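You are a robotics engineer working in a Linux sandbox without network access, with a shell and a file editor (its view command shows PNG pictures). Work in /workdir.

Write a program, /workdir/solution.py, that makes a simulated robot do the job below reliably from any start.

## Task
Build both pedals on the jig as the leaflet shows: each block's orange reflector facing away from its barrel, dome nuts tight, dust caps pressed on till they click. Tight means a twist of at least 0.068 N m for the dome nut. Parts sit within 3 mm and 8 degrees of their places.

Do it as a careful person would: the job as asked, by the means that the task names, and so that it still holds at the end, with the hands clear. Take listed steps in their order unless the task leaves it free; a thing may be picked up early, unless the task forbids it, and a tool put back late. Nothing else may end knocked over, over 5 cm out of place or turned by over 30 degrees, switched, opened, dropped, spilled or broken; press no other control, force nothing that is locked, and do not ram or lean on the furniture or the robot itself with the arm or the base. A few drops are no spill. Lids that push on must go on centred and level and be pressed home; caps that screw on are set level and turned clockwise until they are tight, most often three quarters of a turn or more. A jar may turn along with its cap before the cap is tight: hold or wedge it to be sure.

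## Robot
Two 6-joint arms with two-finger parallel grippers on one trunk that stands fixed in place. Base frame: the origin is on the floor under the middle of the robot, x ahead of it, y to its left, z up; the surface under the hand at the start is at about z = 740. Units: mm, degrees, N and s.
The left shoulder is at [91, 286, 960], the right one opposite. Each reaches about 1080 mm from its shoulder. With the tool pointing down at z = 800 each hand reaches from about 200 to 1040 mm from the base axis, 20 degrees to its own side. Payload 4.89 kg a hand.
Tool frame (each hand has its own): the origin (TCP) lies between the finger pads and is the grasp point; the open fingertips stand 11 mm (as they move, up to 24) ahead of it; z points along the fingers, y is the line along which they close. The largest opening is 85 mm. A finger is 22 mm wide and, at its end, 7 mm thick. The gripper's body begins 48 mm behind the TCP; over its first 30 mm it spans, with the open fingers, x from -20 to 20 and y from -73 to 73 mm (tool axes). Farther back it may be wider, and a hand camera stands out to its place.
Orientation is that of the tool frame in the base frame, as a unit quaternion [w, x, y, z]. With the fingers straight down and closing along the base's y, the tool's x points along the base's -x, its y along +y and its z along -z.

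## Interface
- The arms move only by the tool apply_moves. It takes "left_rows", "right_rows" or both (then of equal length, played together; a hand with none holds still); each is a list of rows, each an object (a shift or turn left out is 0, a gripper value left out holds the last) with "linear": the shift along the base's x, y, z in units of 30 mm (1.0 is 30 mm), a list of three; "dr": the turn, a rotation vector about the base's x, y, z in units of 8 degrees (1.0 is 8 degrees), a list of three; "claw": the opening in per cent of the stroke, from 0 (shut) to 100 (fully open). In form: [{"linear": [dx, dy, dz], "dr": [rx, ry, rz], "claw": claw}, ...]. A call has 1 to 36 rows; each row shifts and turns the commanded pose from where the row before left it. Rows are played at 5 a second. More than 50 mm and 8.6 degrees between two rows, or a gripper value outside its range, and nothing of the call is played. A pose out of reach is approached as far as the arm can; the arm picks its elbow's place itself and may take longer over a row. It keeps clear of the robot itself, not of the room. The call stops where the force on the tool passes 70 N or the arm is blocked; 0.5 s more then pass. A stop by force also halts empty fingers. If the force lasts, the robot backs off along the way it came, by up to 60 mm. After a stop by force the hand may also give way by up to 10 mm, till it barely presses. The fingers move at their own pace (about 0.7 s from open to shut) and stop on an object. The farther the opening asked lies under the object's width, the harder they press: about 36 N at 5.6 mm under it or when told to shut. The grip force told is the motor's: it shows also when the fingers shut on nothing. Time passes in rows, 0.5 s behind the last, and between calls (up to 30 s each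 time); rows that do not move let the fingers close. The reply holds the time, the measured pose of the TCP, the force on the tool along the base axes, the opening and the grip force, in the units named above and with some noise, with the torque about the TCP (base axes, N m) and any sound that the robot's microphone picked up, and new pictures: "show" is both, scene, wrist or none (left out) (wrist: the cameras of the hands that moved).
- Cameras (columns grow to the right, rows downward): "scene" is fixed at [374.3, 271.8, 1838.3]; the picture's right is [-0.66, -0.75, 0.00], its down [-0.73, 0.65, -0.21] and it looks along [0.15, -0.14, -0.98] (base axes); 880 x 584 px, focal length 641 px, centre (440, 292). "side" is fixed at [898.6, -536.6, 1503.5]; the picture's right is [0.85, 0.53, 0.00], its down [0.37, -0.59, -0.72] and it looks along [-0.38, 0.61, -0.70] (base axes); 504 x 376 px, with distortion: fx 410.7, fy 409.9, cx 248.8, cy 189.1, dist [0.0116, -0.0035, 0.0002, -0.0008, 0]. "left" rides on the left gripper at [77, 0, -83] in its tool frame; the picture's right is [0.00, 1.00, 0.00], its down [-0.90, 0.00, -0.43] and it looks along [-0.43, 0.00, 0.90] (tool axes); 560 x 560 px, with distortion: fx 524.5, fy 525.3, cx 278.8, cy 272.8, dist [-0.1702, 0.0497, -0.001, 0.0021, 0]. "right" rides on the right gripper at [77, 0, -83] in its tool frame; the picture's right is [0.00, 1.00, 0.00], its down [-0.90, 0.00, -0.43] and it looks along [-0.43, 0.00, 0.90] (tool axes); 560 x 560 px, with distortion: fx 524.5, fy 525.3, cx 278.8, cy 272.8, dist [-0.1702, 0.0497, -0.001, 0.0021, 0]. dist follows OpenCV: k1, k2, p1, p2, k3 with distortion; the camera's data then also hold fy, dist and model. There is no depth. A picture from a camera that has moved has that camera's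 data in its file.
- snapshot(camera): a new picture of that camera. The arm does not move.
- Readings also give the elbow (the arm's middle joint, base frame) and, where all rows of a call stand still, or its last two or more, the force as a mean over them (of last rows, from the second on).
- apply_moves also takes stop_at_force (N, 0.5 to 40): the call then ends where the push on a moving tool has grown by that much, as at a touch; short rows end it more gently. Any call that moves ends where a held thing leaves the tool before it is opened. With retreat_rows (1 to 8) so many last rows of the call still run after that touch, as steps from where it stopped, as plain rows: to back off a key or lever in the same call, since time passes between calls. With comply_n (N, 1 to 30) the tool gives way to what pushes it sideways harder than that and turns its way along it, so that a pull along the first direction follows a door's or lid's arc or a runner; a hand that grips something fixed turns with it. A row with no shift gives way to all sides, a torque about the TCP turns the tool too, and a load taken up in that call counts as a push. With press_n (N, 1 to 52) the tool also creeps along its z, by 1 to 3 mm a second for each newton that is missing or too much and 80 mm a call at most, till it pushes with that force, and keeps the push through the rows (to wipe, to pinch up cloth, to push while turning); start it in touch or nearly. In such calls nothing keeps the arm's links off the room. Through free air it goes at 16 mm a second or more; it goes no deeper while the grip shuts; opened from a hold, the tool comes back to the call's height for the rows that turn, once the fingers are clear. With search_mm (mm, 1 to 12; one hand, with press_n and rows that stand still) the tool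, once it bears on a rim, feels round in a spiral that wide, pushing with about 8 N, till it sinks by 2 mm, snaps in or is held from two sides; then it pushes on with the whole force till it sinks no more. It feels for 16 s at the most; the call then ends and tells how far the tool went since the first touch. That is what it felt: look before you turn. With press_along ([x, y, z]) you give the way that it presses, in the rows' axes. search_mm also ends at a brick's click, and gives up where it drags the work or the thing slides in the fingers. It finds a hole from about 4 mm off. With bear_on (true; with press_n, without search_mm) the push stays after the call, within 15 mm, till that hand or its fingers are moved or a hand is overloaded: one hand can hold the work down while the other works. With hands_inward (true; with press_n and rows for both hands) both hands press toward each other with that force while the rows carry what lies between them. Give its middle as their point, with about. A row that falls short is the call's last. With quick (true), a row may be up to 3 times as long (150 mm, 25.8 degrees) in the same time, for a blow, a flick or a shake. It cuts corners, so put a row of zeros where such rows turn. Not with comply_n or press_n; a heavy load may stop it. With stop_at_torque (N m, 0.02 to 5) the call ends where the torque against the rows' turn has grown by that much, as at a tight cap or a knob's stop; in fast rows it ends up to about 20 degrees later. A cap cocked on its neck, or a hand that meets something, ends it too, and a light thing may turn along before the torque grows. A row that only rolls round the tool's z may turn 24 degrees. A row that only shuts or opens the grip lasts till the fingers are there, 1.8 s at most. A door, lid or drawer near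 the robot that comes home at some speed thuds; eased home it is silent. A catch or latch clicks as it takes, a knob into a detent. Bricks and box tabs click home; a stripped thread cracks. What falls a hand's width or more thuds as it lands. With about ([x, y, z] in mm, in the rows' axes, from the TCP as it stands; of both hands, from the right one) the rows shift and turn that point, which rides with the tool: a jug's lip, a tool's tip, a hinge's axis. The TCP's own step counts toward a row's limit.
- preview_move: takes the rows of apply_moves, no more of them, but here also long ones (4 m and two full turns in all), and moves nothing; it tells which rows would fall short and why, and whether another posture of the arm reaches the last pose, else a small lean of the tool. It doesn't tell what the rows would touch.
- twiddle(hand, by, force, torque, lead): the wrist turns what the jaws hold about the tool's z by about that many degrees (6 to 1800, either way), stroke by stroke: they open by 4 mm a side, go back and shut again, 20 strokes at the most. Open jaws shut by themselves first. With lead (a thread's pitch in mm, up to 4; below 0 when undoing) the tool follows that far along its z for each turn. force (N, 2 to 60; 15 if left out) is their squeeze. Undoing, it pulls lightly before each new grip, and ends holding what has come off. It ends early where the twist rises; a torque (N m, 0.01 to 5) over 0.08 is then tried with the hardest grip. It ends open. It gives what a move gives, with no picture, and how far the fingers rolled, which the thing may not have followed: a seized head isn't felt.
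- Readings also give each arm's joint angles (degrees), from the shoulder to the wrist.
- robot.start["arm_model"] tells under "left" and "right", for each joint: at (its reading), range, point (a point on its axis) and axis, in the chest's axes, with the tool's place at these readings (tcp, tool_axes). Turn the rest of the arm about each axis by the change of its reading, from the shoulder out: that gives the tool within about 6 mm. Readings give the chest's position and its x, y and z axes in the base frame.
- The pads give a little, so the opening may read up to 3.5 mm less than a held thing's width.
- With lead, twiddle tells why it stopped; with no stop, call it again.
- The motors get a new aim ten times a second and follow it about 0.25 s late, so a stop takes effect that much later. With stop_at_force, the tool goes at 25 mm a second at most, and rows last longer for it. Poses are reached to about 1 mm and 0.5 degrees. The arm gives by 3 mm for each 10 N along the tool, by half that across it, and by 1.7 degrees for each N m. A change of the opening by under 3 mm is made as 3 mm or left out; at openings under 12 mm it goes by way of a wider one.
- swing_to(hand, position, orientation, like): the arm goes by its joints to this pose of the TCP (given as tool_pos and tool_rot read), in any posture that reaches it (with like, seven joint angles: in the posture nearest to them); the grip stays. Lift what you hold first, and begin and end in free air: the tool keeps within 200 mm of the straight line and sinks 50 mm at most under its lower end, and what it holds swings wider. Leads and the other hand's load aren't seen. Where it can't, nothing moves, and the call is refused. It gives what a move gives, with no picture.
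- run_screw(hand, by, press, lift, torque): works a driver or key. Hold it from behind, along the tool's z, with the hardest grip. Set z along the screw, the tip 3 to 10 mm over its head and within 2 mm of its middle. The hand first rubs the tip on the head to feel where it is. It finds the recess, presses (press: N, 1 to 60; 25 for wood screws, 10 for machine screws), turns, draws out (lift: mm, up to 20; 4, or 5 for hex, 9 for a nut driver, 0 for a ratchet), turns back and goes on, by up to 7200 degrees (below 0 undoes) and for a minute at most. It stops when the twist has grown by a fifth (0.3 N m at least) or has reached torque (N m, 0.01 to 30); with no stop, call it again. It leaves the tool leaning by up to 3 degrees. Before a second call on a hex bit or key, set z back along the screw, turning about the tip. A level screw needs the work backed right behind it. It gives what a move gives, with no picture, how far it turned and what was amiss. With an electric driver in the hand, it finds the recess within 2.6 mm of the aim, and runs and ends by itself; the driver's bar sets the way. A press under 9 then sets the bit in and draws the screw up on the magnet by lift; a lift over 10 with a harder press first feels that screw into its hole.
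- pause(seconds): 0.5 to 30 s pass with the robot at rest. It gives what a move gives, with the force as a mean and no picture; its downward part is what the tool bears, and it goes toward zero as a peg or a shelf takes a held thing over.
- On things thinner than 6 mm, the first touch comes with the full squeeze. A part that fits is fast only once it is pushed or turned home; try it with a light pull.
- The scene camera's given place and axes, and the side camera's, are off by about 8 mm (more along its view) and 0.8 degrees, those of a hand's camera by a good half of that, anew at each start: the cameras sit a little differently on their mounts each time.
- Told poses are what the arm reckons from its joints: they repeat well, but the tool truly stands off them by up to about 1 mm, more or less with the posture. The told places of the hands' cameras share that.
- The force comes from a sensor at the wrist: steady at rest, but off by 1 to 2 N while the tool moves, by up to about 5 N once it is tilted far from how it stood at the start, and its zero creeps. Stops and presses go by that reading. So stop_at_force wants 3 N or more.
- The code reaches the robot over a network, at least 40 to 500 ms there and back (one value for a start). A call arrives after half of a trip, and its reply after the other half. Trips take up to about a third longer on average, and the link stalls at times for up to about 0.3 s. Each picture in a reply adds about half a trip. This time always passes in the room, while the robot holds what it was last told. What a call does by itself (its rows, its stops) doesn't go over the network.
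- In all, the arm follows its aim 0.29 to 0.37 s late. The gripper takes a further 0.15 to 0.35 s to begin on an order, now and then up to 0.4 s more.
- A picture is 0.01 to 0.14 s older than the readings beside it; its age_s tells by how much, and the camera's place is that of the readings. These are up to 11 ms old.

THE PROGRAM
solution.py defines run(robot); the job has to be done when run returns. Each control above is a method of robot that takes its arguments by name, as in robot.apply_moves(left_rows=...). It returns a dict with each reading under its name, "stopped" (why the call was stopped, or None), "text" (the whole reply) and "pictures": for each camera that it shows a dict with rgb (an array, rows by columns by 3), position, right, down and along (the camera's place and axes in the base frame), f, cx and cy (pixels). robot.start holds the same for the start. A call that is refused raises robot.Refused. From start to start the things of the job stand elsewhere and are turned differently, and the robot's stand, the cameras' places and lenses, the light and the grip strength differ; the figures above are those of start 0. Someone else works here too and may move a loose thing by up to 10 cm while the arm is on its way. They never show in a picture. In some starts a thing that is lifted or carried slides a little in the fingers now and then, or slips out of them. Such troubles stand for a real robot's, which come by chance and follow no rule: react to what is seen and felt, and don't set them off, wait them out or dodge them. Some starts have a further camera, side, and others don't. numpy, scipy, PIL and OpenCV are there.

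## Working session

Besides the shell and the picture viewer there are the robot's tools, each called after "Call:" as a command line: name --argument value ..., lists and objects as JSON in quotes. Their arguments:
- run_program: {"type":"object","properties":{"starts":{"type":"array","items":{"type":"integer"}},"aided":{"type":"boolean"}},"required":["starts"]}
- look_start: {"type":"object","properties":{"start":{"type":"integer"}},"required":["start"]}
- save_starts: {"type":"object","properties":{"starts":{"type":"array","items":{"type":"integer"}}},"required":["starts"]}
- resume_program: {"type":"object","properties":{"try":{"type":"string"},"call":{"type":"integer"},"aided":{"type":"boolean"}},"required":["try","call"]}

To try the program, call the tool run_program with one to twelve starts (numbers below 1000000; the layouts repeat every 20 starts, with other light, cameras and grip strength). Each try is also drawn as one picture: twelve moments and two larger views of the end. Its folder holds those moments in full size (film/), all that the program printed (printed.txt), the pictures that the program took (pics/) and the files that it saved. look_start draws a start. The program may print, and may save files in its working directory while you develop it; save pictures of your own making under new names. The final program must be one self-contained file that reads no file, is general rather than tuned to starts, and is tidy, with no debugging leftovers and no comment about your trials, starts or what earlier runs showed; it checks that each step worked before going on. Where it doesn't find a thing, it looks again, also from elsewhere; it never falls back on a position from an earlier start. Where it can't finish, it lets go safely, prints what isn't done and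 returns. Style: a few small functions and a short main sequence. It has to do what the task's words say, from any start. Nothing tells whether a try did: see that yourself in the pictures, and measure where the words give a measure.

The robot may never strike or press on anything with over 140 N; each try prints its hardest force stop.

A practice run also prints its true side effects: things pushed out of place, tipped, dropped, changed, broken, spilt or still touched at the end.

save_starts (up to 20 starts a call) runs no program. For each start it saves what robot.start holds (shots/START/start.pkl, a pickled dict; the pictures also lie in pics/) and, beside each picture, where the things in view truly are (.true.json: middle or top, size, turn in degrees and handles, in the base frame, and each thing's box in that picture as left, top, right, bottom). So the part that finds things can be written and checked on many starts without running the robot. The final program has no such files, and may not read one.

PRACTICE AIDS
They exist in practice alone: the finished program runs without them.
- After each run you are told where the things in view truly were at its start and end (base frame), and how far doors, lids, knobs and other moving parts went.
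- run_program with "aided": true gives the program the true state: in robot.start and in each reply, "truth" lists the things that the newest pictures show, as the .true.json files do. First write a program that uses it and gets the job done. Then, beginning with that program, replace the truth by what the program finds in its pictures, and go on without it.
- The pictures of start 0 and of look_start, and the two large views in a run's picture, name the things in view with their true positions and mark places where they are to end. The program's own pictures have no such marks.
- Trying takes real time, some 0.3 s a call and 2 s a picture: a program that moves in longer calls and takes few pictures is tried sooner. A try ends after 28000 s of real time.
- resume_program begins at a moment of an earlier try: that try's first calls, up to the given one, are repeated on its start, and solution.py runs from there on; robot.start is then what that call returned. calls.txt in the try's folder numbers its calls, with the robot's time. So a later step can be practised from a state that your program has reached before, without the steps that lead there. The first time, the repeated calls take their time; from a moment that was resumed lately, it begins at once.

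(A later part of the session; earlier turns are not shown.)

```bash
cd /workdir; cat src/f_hands.py
```

```text
# ---------------------------------------------------------------- choosing a grip

@dataclass
class Plan:
    arm: Arm
    tool: np.ndarray  # the tool's pose on the part
    grip: np.ndarray  # the same in the part's frame, the part taken end for end if that suits better
    width: float
    opening: float
    short: float  # how far above its pose the hand may come to rest on something
    goal: np.ndarray = None  # where the part is let go


def hanging(kind):
    """How far a held part can reach below the TCP."""
    return kind.grip + fingertip(kind.width) + 5


def stands_up(kind, lean):
    """Whether a part can be stood up with the tool leaning so far from its axis; a squat one rights itself."""
    return abs(lean) < (70 if kind in (NUT, CAP) else 50)


@lru_cache(None)
def grips(kind, fitting):
    """The ways to hold a part, to fit it or else to lay it down anew: (cost, width, the tool's pose in its frame)."""
    def grip(spot, width, side):
        return spot @ frame(side, 0, 4 - fingertip(width))

    yaws, leans, sides = np.arange(0, 360, kind.period or 15), span(22.5, 22.5), (0, 7.5, -7.5)
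    if fitting and kind is NUT:
        leans = sides = [0]
    if not fitting:
        yaws, leans = np.arange(0, 360, 30 if kind is NUT else kind.period or 7.5), span(135, 22.5)
        sides += (18, -18, 30, -30) if kind is OUTER else ()
    handles = [(0, kind.width, 0, yaws)]
    if not fitting and kind is INNER:  # by one rod
        handles += [(25, 6, y, range(0, 360, 30)) for y in (ROD_Y, -ROD_Y)]
    ways = [(cost + abs(lean) / 8 + abs(side) ** 0.7 * 2 + 30 * (not stands_up(kind, lean)), width,
             grip(frame(0, y, kind.grip + 4, yaw, lean) @ DOWN, width, side))
            for cost, width, y, turns in handles for yaw, lean, side in product(turns, leans, sides)]
    if not fitting and kind in (BARREL, BLOCK, NUT):  # by its ends; a nut at any turn
        length = 2 * kind.shape.centre[2]
        yaws, turns = (yaws, yaws) if kind is NUT else (np.arange(0, 360, 7.5), (90, -90))
        ways += [(45 + abs(side), length, grip(frame(0, 0, length / 2, yaw, 90) @ DOWN @ frame(yaw=turn), length, side))
                 for yaw, turn, side in product(yaws, turns, sides)]
    return ways


def effort(arm, tool, kind):
    """How awkward this pose is for the arm; infinite if it is out of reach."""
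    if tool[2, 2] > -0.57 or abs(tool[2, 1]) > 0.5 or not arm.reaches(tool, raised(tool, 90)):
        return np.inf
    stretched = not arm.reaches(raised(tool, CRUISE + hanging(kind) - tool[2, 3]))
    outward = put(tool, [0, 0, -100])[:2] - (-100, 150 * arm.side)
    return abs(arm.posture(tool)[1]) / 90 + norm(outward) / 100 + 2 * stretched + 20 * abs(tool[2, 1])


def plan(bench, part, goals=()):
    """The best way to take the part, to one of the goals if there are any; None if there is no way."""
    kind, others, known = part.kind, bench.things(part), {}
    room = ROOM.moved(frame(z=np.clip(part.bottom - support(part.centre[:2]), -2, 0)))  # no higher than the part's underside

    def crowding(tool, width, opening):
        key = (tool.round(1) + 0).tobytes(), opening
        if key not in known:
            hand = hand_at(tool @ frame(z=fingertip(width) - fingertip(opening)), opening)
            gap = clearance(hand, others, 8.0) if clearance(hand, [room, part], 1.0) > 0.3 else 0
            known[key] = 12 / gap - 1.5 if gap > 0.7 else np.inf
        return known[key]

    starts, ways = [part.pose], []
    if kind in (BARREL, BLOCK, BEARING, OUTER):
        starts.append(part.pose @ frame(z=2 * kind.shape.centre[2], roll=180))
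    shorts = [short for short in (0, 1.5, 3, 4.5, 7, 11) if short <= 3 or not goals and short < part.centre[2] - part.bottom]
    for (cost, width, grip), start, arm in product(grips(kind, bool(goals)), starts, bench.arms):
        tool = start @ grip
        cost += effort(arm, tool, kind)
        if cost < np.inf:
            cost += 6 * sum(norm((tool - missed) @ [0, 20, 20, 1]) < 12 for _, missed in bench.misses)
            ways += [(-cost - narrow / 3 - 4 * short, Plan(arm, tool, grip, width, width + 14 - narrow, short))
                     for narrow, short in product((0, 6), shorts)]
    best, most = None, -np.inf
    for merit, way in ranked(ways):
        if merit <= most:
            break
        merit -= crowding(raised(way.tool, way.short), way.width, way.opening)
        if goals and merit > most:
            bonus, way.goal = ranked((-effort(way.arm, goal @ way.grip, kind)
                                      - crowding(goal @ way.grip, way.width, way.width + 8), goal) for goal in goals)[0]
            merit += bonus
        if merit > most:
            best, most = way, merit
    return best


# ---------------------------------------------------------------- handling parts

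def hover(bench, arm, tool):
    """Takes the open hand to just above this pose, clear of everything."""
    above = raised(tool, max(135 - tool[2, 3], 50))
    while clearance(hand_at(above, arm.STROKE), bench.things()) < 8 and above[2, 3] < CRUISE + 50:
        above = raised(above, 10)
    bench.use(arm).jaws(arm.STROKE)
    arm.travel(above)


def take(bench, part, way):
    """Looks at the part from just above, grips it and lifts it a little."""
    def missed(why):
        bench.misses.append((part, tool))
        return Trouble(f"the {kind.name} {why}")

    arm, kind, grip = way.arm, part.kind, inv(part.pose) @ way.tool
    hover(bench, arm, way.tool)
    bench.recheck(part, [arm.look()])
    tool = part.pose @ grip
    if norm((tool - way.tool) @ [0, 20, 0, 1]) > 4:
        raise Trouble(f"the {kind.name} has shifted")
    bench.lose(part)
    arm.jaws(way.opening)
    arm.move(raised(tool, arm.tool[2, 3] - tool[2, 3]))
    if arm.feel(tool) and arm.tool[2, 3] > tool[2, 3] + way.short + 3.5:
        raise missed("is in the way of the fingers")
    arm.jaws(0)
    bench.emptied += [nut for nut in on_rests(NUT) if kind is NUT and nut.overlaps([part])]
    if not arm.holding or not -3.8 < arm.gap - way.width < 2.5:
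        raise missed("is not in the fingers")
    x, _, z = put(inv(arm.tool), tool[:3, 3])
    if arm.feel(raised(arm.tool, 20), 4, 10):
        raise missed("does not come up")
    arm.load, bench.misses = Thing(kind.shape, frame(x, 0, z) @ inv(way.grip), kind), []


def drag(bench, part):
    """Draws a part that cannot be gripped toward the open board, under the shut fingertips."""
    def room(way):
        return sum(clearance(part.moved(frame(*share * way)), others, 10) for share in (0.2, 0.5, 1)) - norm(top + way - OPEN) / 10

    def merit(arm, tool):
        hands = [hand_at(frame(*share * way) @ tool, 0) for share in (0, 0.5, 1)]
        return 3 * min(clearance(hand, [ROOM, *others], 6) for hand in hands) - effort(arm, tool, part.kind)

    others = bench.things(part)
    points = put(part.pose, part.shape.points)
    top = points[points[:, 2] > points[:, 2].max() - 1].mean(0)
    way = max((put(frame(yaw=yaw), (35, 0, 0)) for yaw in range(0, 360, 15)), key=room)
    tools = [aim(top, (side, 0, fingertip(0)), yaw, lean) for yaw, side, lean in product(range(0, 360, 30), (0, 7, -7), (0, 20))]
    arm, tool = max(product(bench.arms, tools), key=lambda choice: merit(*choice))
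    bench.lose(part)
    bench.misses.append((part, tool))
    if not arm.reaches(tool) or min(clearance(hand_at(raised(tool, by), 0), others) for by in (0, 40, 80)) < 1:
        raise Trouble(f"the {part.kind.name} cannot be got at")
    hover(bench, arm, tool)
    arm.jaws(0)
    arm.feel(raised(tool, 8))
    if arm.feel(raised(tool, -5), step=1.5) and arm.tool[2, 3] < tool[2, 3] + 4:
        arm.move(raised(arm.tool, -1.8))
        arm.feel(frame(*way) @ arm.tool, force=15)
    arm.release()


def lay_down(bench, arm):
    """Puts the arm's load on a free spot of the board: upright if the grip allows, else lying toward the robot."""
    def merit(tool):
        part, hand = load.moved(tool), hand_at(tool, arm.gap + 8)
        room = min(clearance(thing, bench.things(), 30) for thing in (part, hand))
        return room - 10 * part.pose[0, 2] - 3 * effort(arm, tool, kind)

    load, kind = arm.load, arm.load.kind
    lean = np.degrees(np.arctan2(load.pose[0, 2], -load.pose[2, 2])) if abs(load.pose[1, 2]) < 0.7 else 0
    tilt = np.clip(lean if stands_up(kind, lean) else lean - np.copysign(90, lean), -45, 45)
    spot = max(OPEN + grid((0, 25, 45), span(300, 20)),
               key=lambda spot: clearance(Thing(NUT.shape, frame(*spot)), bench.things(), 70) - norm(spot - OPEN) / 20)
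    tool = frame(pitch=tilt) @ DOWN
    tool = frame(*-load.moved(tool).centre[:2], -min(load.moved(tool).bottom, hand_at(tool, arm.gap).bottom)) @ tool
    tool = max((frame(*spot, yaw) @ tool for yaw in range(0, 360, 30)), key=merit)
    arm.travel(raised(tool, 110), hanging(kind))
    arm.move(raised(tool, 35), step=20)
    arm.feel(raised(tool, -8), step=3)
    arm.release()
    bench.lost_at = spot


def put_aside(bench, part):
    way = plan(bench, part)
    if way and bench.misses_on(part) not in (2, 4, 6):
        take(bench, part, way)
        lay_down(bench, way.arm)
    else:
        print("  drag", part.kind.name, bool(way))
        drag(bench, part)


def free_hands(bench):
    """Lays down what a hand still carries, notes where a lost load was last, and takes the hands up."""
    for arm in bench.arms:
        if arm.load and arm.holding:
            lay_down(bench, arm)
        elif arm.load:
            bench.lost_at = arm.load.moved(arm.tool).centre
        arm.release()


def thread(bench, arm, pedal, offset, turn):
    """Lowers the arm's load by feel on to its spindle or rod, and returns the pose in which it will rest there."""
    kind, held = arm.load.kind, arm.load.pose
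    entry = (ROD_TOP if offset else SPINDLE_TOP) - kind.seat
    hops = [(0, 0), (1.3, 0), (-1.3, 0), (0, 1.3), (0, -1.3)] + [(2.8, 0), (-2.8, 0)] * (kind is not NUT)

    def tool_at(height):
        return raised(pedal.place(kind, offset) @ turn, height) @ inv(held)

    def height():
        if not arm.holding:
            raise Trouble(f"the {kind.name} has slipped out of the fingers")
        return (arm.tool @ held)[2, 3] - kind.seat

    arm.travel(tool_at(entry + 30), hanging(kind))
    for _ in range(2):
        pedal.measure([arm.look()], [arm.load.moved(arm.tool), *bench.things(JIG, *pedal.parts)])
        seat = tool_at(kind.early)[2, 3]
        for hop in hops:
            arm.move(tool_at(entry + 9) @ frame(*hop), step=15)
            if arm.sink(max(tool_at(entry - 9)[2, 3], seat + 1.5), 1.5, 8) and arm.sink(seat + 5, 5, 8):
                if arm.feel(raised(arm.tool, seat - 3 - arm.tool[2, 3]), 1) and height() > kind.early + 1:
                    arm.sink(seat - 3, 1)
            print("    on", kind.name, hop, round(height() - kind.early, 1), (arm.tool - tool_at(0))[:2, 3].round(1))
            if height() < kind.early + (1.55 if kind is NUT else 7):
                arm.load = None
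                return raised(pedal.place(kind, offset) @ turn, kind.early if kind is NUT else 0)
            arm.move(raised(arm.tool, entry + 9 - height()), step=15)
        arm.move(tool_at(entry + 30), step=15)
    raise Trouble(f"the {kind.name} does not go on")


def grasp_nut(arm, tool):
    """Shuts the jaws on two flats of a nut on its rod; false if it is not there."""
    for turn in (0, 30, 15, 45):
        arm.jaws(NUT.width + 8)
        arm.move(tool @ frame(yaw=turn))
        arm.jaws(0)
        if NUT.width - 2.5 < arm.gap < NUT.width + 0.8:
            return True
    return False


def twist(arm, readings):
    """The torque on the hand about the vertical, as the mean of several readings."""
    torques = []
    for _ in range(readings):
        arm.play([])
        torques.append(arm.read("torque")[2])
    return np.mean(torques)


def nip_up(arm, zero):
    """Turns on in small steps; true once the twist is nearly twice what is asked, or prises the jaws apart."""
    twists = [0.0] * 4
    for _ in range(int(min(20, (arm.posture(arm.tool)[1] + 165) // 4))):
        arm.play([{"dr": [0, 0, -4 / 8]}])
        twists.append(twist(arm, 3) - zero)
        if np.mean(twists[-4:]) > 1.85 * TIGHT or arm.gap > NUT.width + 1.1:
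            print("  tight", np.convolve(twists, np.ones(4) / 4).max().round(3), arm.gap)
            return True
    return False


def tighten(bench, pedal, nut):
    """Runs the nut down stroke by stroke, and nips it up when the twist rises."""
    arm = bench.nearest_arm(nut.centre)
    look_over(bench, arm, pedal, 0)
    x, y, z, yaw = unpack(nut.pose)[:4]
    lowest = NUT.seat + NUT.grip + fingertip(NUT.width) + 0.4
    tool = frame(x, y, lowest + max(z - NUT.seat, 0), wrap(yaw, 60)) @ DOWN
    arm.jaws(NUT.width + 8)
    arm.travel(raised(tool, 25))
    arm.feel(tool)
    zero = twist(arm, 8)
    for _ in range(14):
        if not grasp_nut(arm, tool):
            break
        rows = int((arm.posture(arm.tool)[1] + 152) // 20)
        sink = np.clip((arm.tool[2, 3] - lowest) / rows, 0, 20 / 360)
        if arm.play([{"linear": [0, 0, -sink / 30], "dr": [0, 0, -20 / 8]}] * rows, stop_at_torque=TIGHT) and nip_up(arm, zero):
            nut.pose[2, 3] = NUT.seat
            pedal.tight.append(nut)
            return arm.release()
        back = 60 * int((152 - arm.posture(arm.tool)[1]) // 60)
        tool = frame(x, y, max(arm.tool[2, 3] - 0.3, lowest), unpack(arm.tool @ DOWN)[3] + back) @ DOWN
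        nut.pose[2, 3] = NUT.seat + tool[2, 3] - lowest
        arm.jaws(NUT.width + 8)
        arm.play([{"dr": [0, 0, 20 / 8]}] * (back // 20))
    raise bench.disown(pedal, nut, "does not screw on to its rod")


def squeeze(bench, block):
    """Closes the jaws little by little on one end of a pedal, which swings the pedal into line."""
    way = plan(bench, block, [block.pose])
    if way:
        arm = bench.use(way.arm)
        arm.jaws(way.opening)
        arm.travel(raised(way.tool, 55))
        if not arm.feel(way.tool):
            for gap in (33, 28, 0):
                arm.jaws(gap)
        arm.release()


def turn_back(bench, block, turn):
    """Undoes a block's turn on its rod, holding it slantwise from below the end of the outer plate."""
    def tools(grip):
        return [block.pose @ frame(yaw=yaw) @ grip for yaw in np.linspace(np.clip(turn, -25, 25), 0, 3)]

    def room(grip):
        start, _, end = tools(grip)
        hands = hand_at(start, BLOCK.width), hand_at(end, BLOCK.width), hand_at(start @ frame(z=-4), opening)
        return min(clearance(hand, others, 5) for hand in hands)

    def ease(arm, grip):
        return -max(effort(arm, tool @ frame(z=-back), BLOCK) for tool, back in product(tools(grip), (0, 55)))

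    others, opening = bench.things(block), BLOCK.width + 14
    slants = [frame(x, 0, z, 0, lean) @ frame(yaw=yaw) @ DOWN @ frame(z=-fingertip(BLOCK.width))
              for x, z, lean, yaw in product((2, 6, 10), (22, 30, 38, 46), (24, 32, 40), (0, 180))]
    rooms = [(room(grip), grip) for grip in slants]
    ways = ranked((5 * gap - grip[0, 3] + ease(arm, grip), arm, grip) for (gap, grip), arm in product(rooms, bench.arms) if gap > 1.5)
    if not ways or ways[0][0] == -np.inf:
        return
    _, arm, grip = ways[0]
    start, *rest = tools(grip)
    bench.use(arm).jaws(opening)
    arm.travel(start @ frame(z=-55))
    if not arm.feel(start):
        arm.jaws(0)
        arm.move(*rest, turn=3)
        arm.jaws(arm.gap + 8.5)
    arm.move(arm.tool @ frame(z=-55), step=15)
    arm.release()


def press(arm, cap):
    """Pushes the cap down with the shut fingertips, a little harder each time, till it clicks."""
    top = arm.drawn_in(frame(*cap[:2, 3], CAP.seat + 17 + fingertip(0), unpack(arm.tool @ DOWN)[3]) @ DOWN)
    arm.jaws(0)
    arm.travel(raised(top, 20))
    zero = arm.read("wrist_force")[2]
    arm.feel(raised(top, -3), step=1.5)
    while "snap" not in arm.heard and arm.read("wrist_force")[2] - zero < 58 and arm.tool[2, 3] > top[2, 3] - 4:
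        arm.play([{"linear": [0, 0, -1.5 / 30]}])
    arm.move(raised(top, 40), step=15)
    if "snap" not in arm.heard:
        raise Trouble("the dust cap does not click")


# ---------------------------------------------------------------- the leaflet's steps

PATIENCE = 6000.0  # seconds after which a step that has failed is not tried again


def in_place(part, place):
    """Whether a loose part already sits on its spindle or rod, turned the right way."""
    x, y, z, yaw = unpack(inv(place) @ part.pose)[:4]
    askew = abs(wrap(yaw, {INNER: 180, OUTER: 180, BLOCK: 360}.get(part.kind, 1)))
    return part.upright and np.hypot(x, y) < 4 and z < part.kind.early + 3 and askew < 6


def bring(bench, kind, pedal, offset):
    """Gets a part on to its place, laying it down anew first if it lies awkwardly; returns the arm and the pose."""
    place = pedal.place(kind, offset)
    turns = [0] if kind is BLOCK else range(0, 360, 180 if kind.period == 180 else 30)
    goals = [raised(place @ frame(yaw=turn), kind.early) for turn in turns]
    for _ in range(6):
        part = bench.find(kind, place[:3, 3])
        ready = part.upright and (kind is not BLOCK or bench.face_reflector(part))
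        if ready and in_place(part, place):
            bench.loose.remove(part)
            return bench.nearest_arm(part.centre), part.pose if kind is NUT else place
        way = ready and bench.misses_on(part) < 2 and plan(bench, part, goals)
        if way:
            take(bench, part, way)
            return way.arm, thread(bench, way.arm, pedal, offset, inv(raised(place, kind.early)) @ way.goal)
        print("  aside", kind.name, unpack(part.pose).round())
        put_aside(bench, part)
    raise Trouble(f"the {kind.name} cannot be stood up")


def look_over(bench, arm, pedal, yaw):
    """Measures the pedal anew, and returns the view of it."""
    arm.jaws(arm.STROKE)
    view = arm.look(aim(pedal.pose[:3, 3], (-25, 0, 215), yaw))
    pedal.measure([view], bench.things(JIG, *pedal.parts))
    return view


def fit(bench, kind, pedal, offset):
    """Puts a part into its place in the pedal, and checks by feel, sound or eye that it is there."""
    for arm in bench.arms:
        arm.heard = ""
    arm, pose = bring(bench, kind, pedal, offset)
    part, bench.lost_at = Thing(kind.shape, pose, kind), pose[:3, 3]
    arm.release()
    if kind is CAP and "snap" not in arm.heard:
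        press(arm, pose)
    pedal.parts.append(part)
    view = look_over(bench, arm, pedal, unpack(arm.tool @ DOWN)[3])
    print("  seated", kind.name, arm.name, arm.reply["clock"], round(belief(part, [view], bench.things(part)), 2), unpack(pedal.pose)[[0, 1, 3]].round(1))
    if belief(part, [view], bench.things(part)) < (0.05 if kind is NUT else 0.2):
        raise bench.disown(pedal, part, "is not in its place")


def block_turn(bench, pedal, block):
    """How far a fitted block is turned from its place; infinite if its reflector does not show from outside."""
    for side in (0, 40, -40):
        view = look_over(bench, bench.nearest_arm(block.centre), pedal, unpack(block.pose)[3] + 180 + side)
        turn = reflector_turn(block, view, bench.things(block))
        print("  reflector", turn and round(turn, 1), round(unpack(pedal.pose)[3], 1))
        if turn is not None:
            return turn
    return np.inf


def carry_out(bench, step):
    """Fills the empty places up to this step of the leaflet; a block that faces the wrong way is fitted again."""
    for kind in STEPS[:STEPS.index(step) + 1]:
        for pedal, offset in bench.vacancies(kind):
            fit(bench, kind, pedal, offset)
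    for pedal in bench.pedals if step is BLOCK else ():
        for block in pedal.fitted(BLOCK):
            if abs(block_turn(bench, pedal, block)) > 12:
                raise bench.disown(pedal, block, "has turned on its rod")


def true_up(bench, pedal):
    """Lines the pedal and its blocks up with the jig, asking a little less each time; false if that fails."""
    blocks = pedal.fitted(BLOCK)
    for limit in (4.5, 5, 6, 7):
        pedal.shift(frame(*pedal.pose[:3, 3]) @ inv(pedal.pose))
        for block in blocks:
            squeeze(bench, block)
        turns = [block_turn(bench, pedal, block) for block in blocks]
        yaw = unpack(pedal.pose)[3]
        askew = [(block, turn) for block, turn in zip(blocks, turns) if max(abs(turn), abs(turn + yaw)) > limit]
        if not askew and abs(yaw) < limit / 2:
            return True
        for block, turn in askew:
            if np.isfinite(turn):
                turn_back(bench, block, turn)
    return False


def square(bench):
    if not all([true_up(bench, pedal) for pedal in bench.pedals]):
        raise Trouble("a pedal or one of its blocks is out of line")


def bolt_up(bench):
    """Tightens the nuts that are not yet tight."""
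    carry_out(bench, NUT)
    for pedal in bench.pedals:
        for nut in pedal.fitted(NUT):
            if nut not in pedal.tight:
                tighten(bench, pedal, nut)


def persist(bench, tries, step, *details):
    """Carries out the step; after trouble the hands are freed and it is tried again, while there is time."""
    for left in reversed(range(tries)):
        try:
            free_hands(bench)
            return step(bench, *details)
        except Trouble as trouble:
            if not left or max(arm.reply["clock"] for arm in bench.arms) > PATIENCE:
                raise
            print(f"Trying again: {trouble}.")
            print("  clock", max(arm.reply["clock"] for arm in bench.arms))


def run(robot):
    bench = Bench(robot)
    try:
        persist(bench, 2, Bench.locate)
        persist(bench, 3, Bench.survey)
        for step in STEPS[:-1]:
            persist(bench, 16, carry_out, step)
        with suppress(Trouble):  # it is squared and checked again at the end
            persist(bench, 1, square)
        persist(bench, 16, bolt_up)
        persist(bench, 16, carry_out, CAP)
        persist(bench, 2, square)
    except Trouble as trouble:
        unfitted = [f"{len(bench.vacancies(kind))} x {kind.name}" for kind in STEPS if bench.vacancies(kind)]
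        print(f"Not done: {trouble}. Not fitted: {', '.join(unfitted) or 'nothing'}.")
    with suppress(Trouble):
        persist(bench, 3, Bench.withdraw)
```

```bash
cd /workdir; ls runs/019_start146 | head; grep -n "" runs/019_start146/log.txt | tail -50 | cut -c1-200
```

```text
calls.pkl
calls.txt
film
film.png
log.txt
pics
printed.txt
solution.py
98:  aside dome nut [-141.  -14.    5. -119.   -0.   90.]
99:  drag dome nut True
100:    seen dome nut [-144.   -7.] 0.4 [-138.   -9.    5.] 90
101:  aside dome nut [-144.   -7.    5.   71.    0.   90.]
102:    recheck dome nut 0.18 [ 1.3  2.6 -0. ]
103:Trying again: the dome nut is not where it was.
104:  clock 1488.6
105:    seen dome nut [-144.   -6.] 0.39 [-144.   -7.    5.] 90
106:  aside dome nut [-138.   -9.    5. -113.   -0.   90.]
107:    recheck dome nut 0.0 [0.2 0.1 0. ]
108:Trying again: the dome nut is not where it was.
109:  clock 1543.8
110:    seen dome nut [-144.   -6.] 0.34 [-138.   -9.    5.] 90
111:    seen dome nut [-15. 117.] 0.19 [-23. 119.  37.] 90
112:    seen dome nut [ -25. -114.] 0.21 [   9. -105.  133.] 0
113:    seen dome nut [-138.   -8.] 0.33 [-138.   -9.    5.] 90
114:    seen dome nut [ -5. -38.] 0.31 [ -0.  44. 139.] 0
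115:    seen dome nut [  -5. -113.] 0.25 [  10. -105.  133.] 0
116:    seen dome nut [-205.   76.] 0.19 [-151.  201.   14.] 0
117:    seen dome nut [ 19. -88.] 0.19 [  3.  47. 133.] 0
118:    seen dome nut [-205. -195.] 0.09 [-209. -225.    5.] 90
119:    seen dome nut [-8. 39.] 0.18 [  9.  45. 133.] 0
120:    seen dome nut [25. 59.] 0.22 [ -1. -43. 134.] 0
121:    seen dome nut [ 87. -58.] 0.18 [  2.  47. 133.] 0
122:    seen dome nut [-144.   -7.] 0.37 [-138.   -9.    5.] 90
123:    seen dome nut [-11. -39.] 0.19 [ -1.  45. 139.] 0
124:    seen dome nut [-205.  -11.] 0.09 [-209.  -39.    5.] 90
125:  aside dome nut [-144.   -7.    5.   70.    0.   90.]
126:    recheck dome nut 0.21 [ 1.5  2.6 -0. ]
127:Trying again: the right hand has fallen short.
128:  clock 2032.0
129:Trying again: the right hand has fallen short.
130:  clock 2032.9
131:Trying again: the right hand has fallen short.
132:  clock 2033.7
133:Trying again: the right hand has fallen short.
134:  clock 2034.6
135:Trying again: the right hand has fallen short.
136:  clock 2035.5
137:Trying again: the right hand has fallen short.
138:  clock 2036.4
139:Trying again: the right hand has fallen short.
140:  clock 2037.3
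141:Trying again: the right hand has fallen short.
142:  clock 2038.1
143:Not done: the right hand has fallen short. Not fitted: 3 x dome nut, 2 x dust cap.
144:Trying again: the right hand has fallen short.
145:  clock 2039.9
146:Trying again: the right hand has fallen short.
147:  clock 2040.8
```

```bash
cd /workdir; grep -n "" runs/019_start155/log.txt | tail -110 | cut -c1-170
```

```text
30:  seated barrel right 466.6 0.66 [ -0.3 -75.   -0.6]
31:    recheck block 0.8 [0.5 0.7 0. ]
32:    recheck block 0.64 [0. 0. 0.]
33:    on block (0, 0) 0.4 [-0.4  0.1]
34:  seated block left 516.6 0.56 [ 0.2 75.2  0.3]
35:    recheck block 0.81 [-0.  -0.4  0. ]
36:    recheck block 0.55 [-0.2 -0.8  0.1]
37:    on block (0, 0) -0.1 [ 0.2 -0.2]
38:  seated block right 567.3 0.55 [-0.9 75.6  1.4]
39:    recheck block 0.79 [ 0.2  0.1 -0. ]
40:    recheck block 0.87 [-0.4  0.2  0. ]
41:    recheck block 0.68 [ 0.4 -0.   0.1]
42:    on block (0, 0) -0.4 [0.3 0.2]
43:  seated block right 623.2 0.53 [ -0.4 -75.3  -0. ]
44:    recheck block 0.84 [-0.1 -0.   0. ]
45:    recheck block 0.76 [-0.3  0.4 -0.1]
46:Trying again: stopped in row 14 (left hand): the held thing left the tool; the commanded pose is now the measured one.
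47:  clock 654.0
48:    seen block [20.  3.] 0.46 [35. -1. 13.] 88
49:    seen block [ 81. 205.] 0.32 [ 82. 206.  36.] 0
50:    seen block [-46.  68.] 0.25 [-29.  72.  45.] 90
51:    seen block [ 81. 205.] 0.4 [ 79. 209.  36.] 0
52:    seen block [-33.  62.] 0.29 [-4. 16. 30.] 88
53:    seen block [ 70. 641.] 0.3 [ 34. 651. -21.] 115
54:    seen block [-27. -46.] 0.2 [ -2. -20.  33.] 91
55:    seen block [ 46. 608.] 0.32 [ 18. 629.   9.] 66
56:    seen block [-19.  23.] 0.27 [-24.  35.  44.] 90
57:    seen block [-27. -51.] 0.31 [ -4. -16.  28.] 86
58:    seen block [-30.  59.] 0.25 [-3. 19. 40.] 87
59:    seen block [-20. -23.] 0.35 [-3. 22. 27.] 83
60:    seen block [-209. -372.] 0.19 [-214. -373.  -11.] 90
61:    seen block [  -0. -108.] 0.37 [ -23. -101.   35.] 90
62:    seen block [ 84. -58.] 0.36 [ 47. -94.  12.] 85
63:  aside block [ 35.  35.  12.  10. -80.  80.]
64:  drag block False
65:Trying again: the block cannot be got at.
66:  clock 1369.2
67:    seen block [ 51. -93.] 0.52 [ 43. -91.  -6.] 103
68:    seen block [ 23. -62.] 0.31 [ 34. -59.  59.] 122
69:    seen block [49. 98.] 0.37 [26. 80. 50.] 67
70:    seen block [-29. -52.] 0.34 [-29. -88.  35.] 112
71:    seen block [-28.  61.] 0.34 [-3. 17. 38.] 86
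72:    seen block [-209. -372.] 0.21 [-213. -373.   -8.] 85
73:    seen block [-20. -23.] 0.32 [ 34. -51.  60.] 9
74:    seen block [  -0. -108.] 0.38 [-23. -93.  35.] 89
75:    seen block [ 92. -25.] 0.47 [35. 10. 15.] 89
76:    seen block [ 81. 205.] 0.35 [ 81. 205.  36.] 0
77:    seen block [-34.  62.] 0.29 [-3. 12. 33.] 88
78:    seen block [ 95. 638.] 0.27 [ 61. 639.  17.] 71
79:    seen block [ 60. 637.] 0.32 [ 36. 650. -12.] 70
80:    seen block [ 46. 609.] 0.32 [ 18. 628.   9.] 114
81:    seen block [-19.  23.] 0.27 [-3. 20. 44.] 90
82:  aside block [ 41. -56.   2.  12.  30. 105.]
83:  drag block False
84:Trying again: the block cannot be got at.
85:  clock 2109.8
86:    seen block [48. 48.] 0.37 [28. 66. 54.] 122
87:    seen block [-4. -4.] 0.35 [ 31. -55.  51.] 134
88:    seen block [ 41. -24.] 0.34 [ 22. -62.  36.] 124
89:    seen block [-26. -51.] 0.29 [ 10. -13.  32.] 90
90:    seen block [-20. -23.] 0.29 [-4. 18. 36.] 91
91:    seen block [  -0. -108.] 0.35 [ -22. -101.   35.] 88
92:    seen block [ 327. -418.] 0.25 [ 327. -397.   -2.] 90
93:    seen block [ 325. -505.] 0.25 [ 344. -529.  -10.] 93
94:    seen block [  14. -425.] 0.06 [  30. -427.   -3.] 90
95:    seen block [ 81. 205.] 0.33 [ 80. 208.  36.] 0
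96:    seen block [-33.  62.] 0.29 [-4. 12. 31.] 86
97:    seen block [ 98. 636.] 0.27 [ 61. 639.  18.] 71
98:    seen block [ 62. 639.] 0.29 [ 50. 636.   9.] 110
99:    seen block [ 46. 608.] 0.33 [ 18. 628.   9.] 114
100:    seen block [ 66. 617.] 0.32 [ 18. 629.  11.] 65
101:  aside block [ 37.  95.  73.  -3.  22. 125.]
102:  drag block False
103:    seen block [ 81. 205.] 0.32 [ 82. 206.  36.] 0
104:    seen block [ 48. -87.] 0.27 [ 35. -54.  71.] 84
105:    seen block [ 48. -39.] 0.38 [ 15. -83.  27.] 95
106:    seen block [ 81. 205.] 0.39 [ 79. 209.  37.] 0
107:    seen block [-33.  72.] 0.2 [-34. 110.  64.] 1
108:    seen block [-31.  52.] 0.32 [-4. 18. 36.] 90
109:    seen block [ 62. 639.] 0.31 [ 37. 650. -12.] 70
110:    seen block [ 68. 617.] 0.31 [ 63. 640.  17.] 98
111:    seen block [ 47. 608.] 0.32 [ 18. 629.   8.] 114
112:    seen block [-28.  66.] 0.23 [ 9. 18. 44.] 90
113:    seen block [-27. -51.] 0.28 [-3. -9. 25.] 84
114:    seen block [-214.   44.] 0.0 [  -3. -109.   87.] 0
115:    seen block [-208. -372.] 0.2 [-213. -374.   -6.] 90
116:    seen block [-20. -24.] 0.27 [ 25. -48.  67.] 0
117:    seen block [  -0. -108.] 0.43 [-22. -92.  36.] 92
118:  aside block [-22. -56.  38.  -1. -18.  92.]
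119:    recheck block 0.76 [-2.4  1.7 -0. ]
120:Trying again: the block is not in the fingers.
121:  clock 3627.3
122:    seen block [ -23. -101.] 0.4 [ -23. -102.   38.] 86
123:    seen block [ 34. -69.] 0.41 [ 18. -61.  35.] 96
124:    seen block [ 34. -93.] 0.46 [ 44. -91.   0.] 77
125:    seen block [-20. -22.] 0.37 [23.  2. 81.] 85
126:    seen block [  3. -15.] 0.29 [ 33. -72.  55.] 155
127:    seen block [-23.  30.] 0.3 [-3. 18. 44.] 90
128:    seen block [-32. -51.] 0.34 [ -4. -15.  28.] 86
129:    seen block [-213. -369.] 0.23 [-213. -373.   -7.] 90
130:    seen block [ 84. -57.] 0.36 [ 47. -93.  14.] 85
131:    seen block [ 81. 205.] 0.33 [ 80. 208.  36.] 0
132:    seen block [ 71. 642.] 0.31 [ 38. 652.  -9.] 109
133:    seen block [-34.  63.] 0.24 [-8. 17. 79.] 30
134:    seen block [-19.  22.] 0.33 [23. -5. 78.] 92
135:    seen block [ 46. 608.] 0.33 [ 16. 628.   5.] 64
136:    seen block [ 4. 14.] 0.36 [27. -4. 81.] 90
137:  aside block [  48. -126.   -8.  174.   41.   72.]
138:  drag block False
139:Not done: the block cannot be got at. Not fitted: 1 x block, 2 x outer plate, 4 x dome nut, 2 x dust cap.
```

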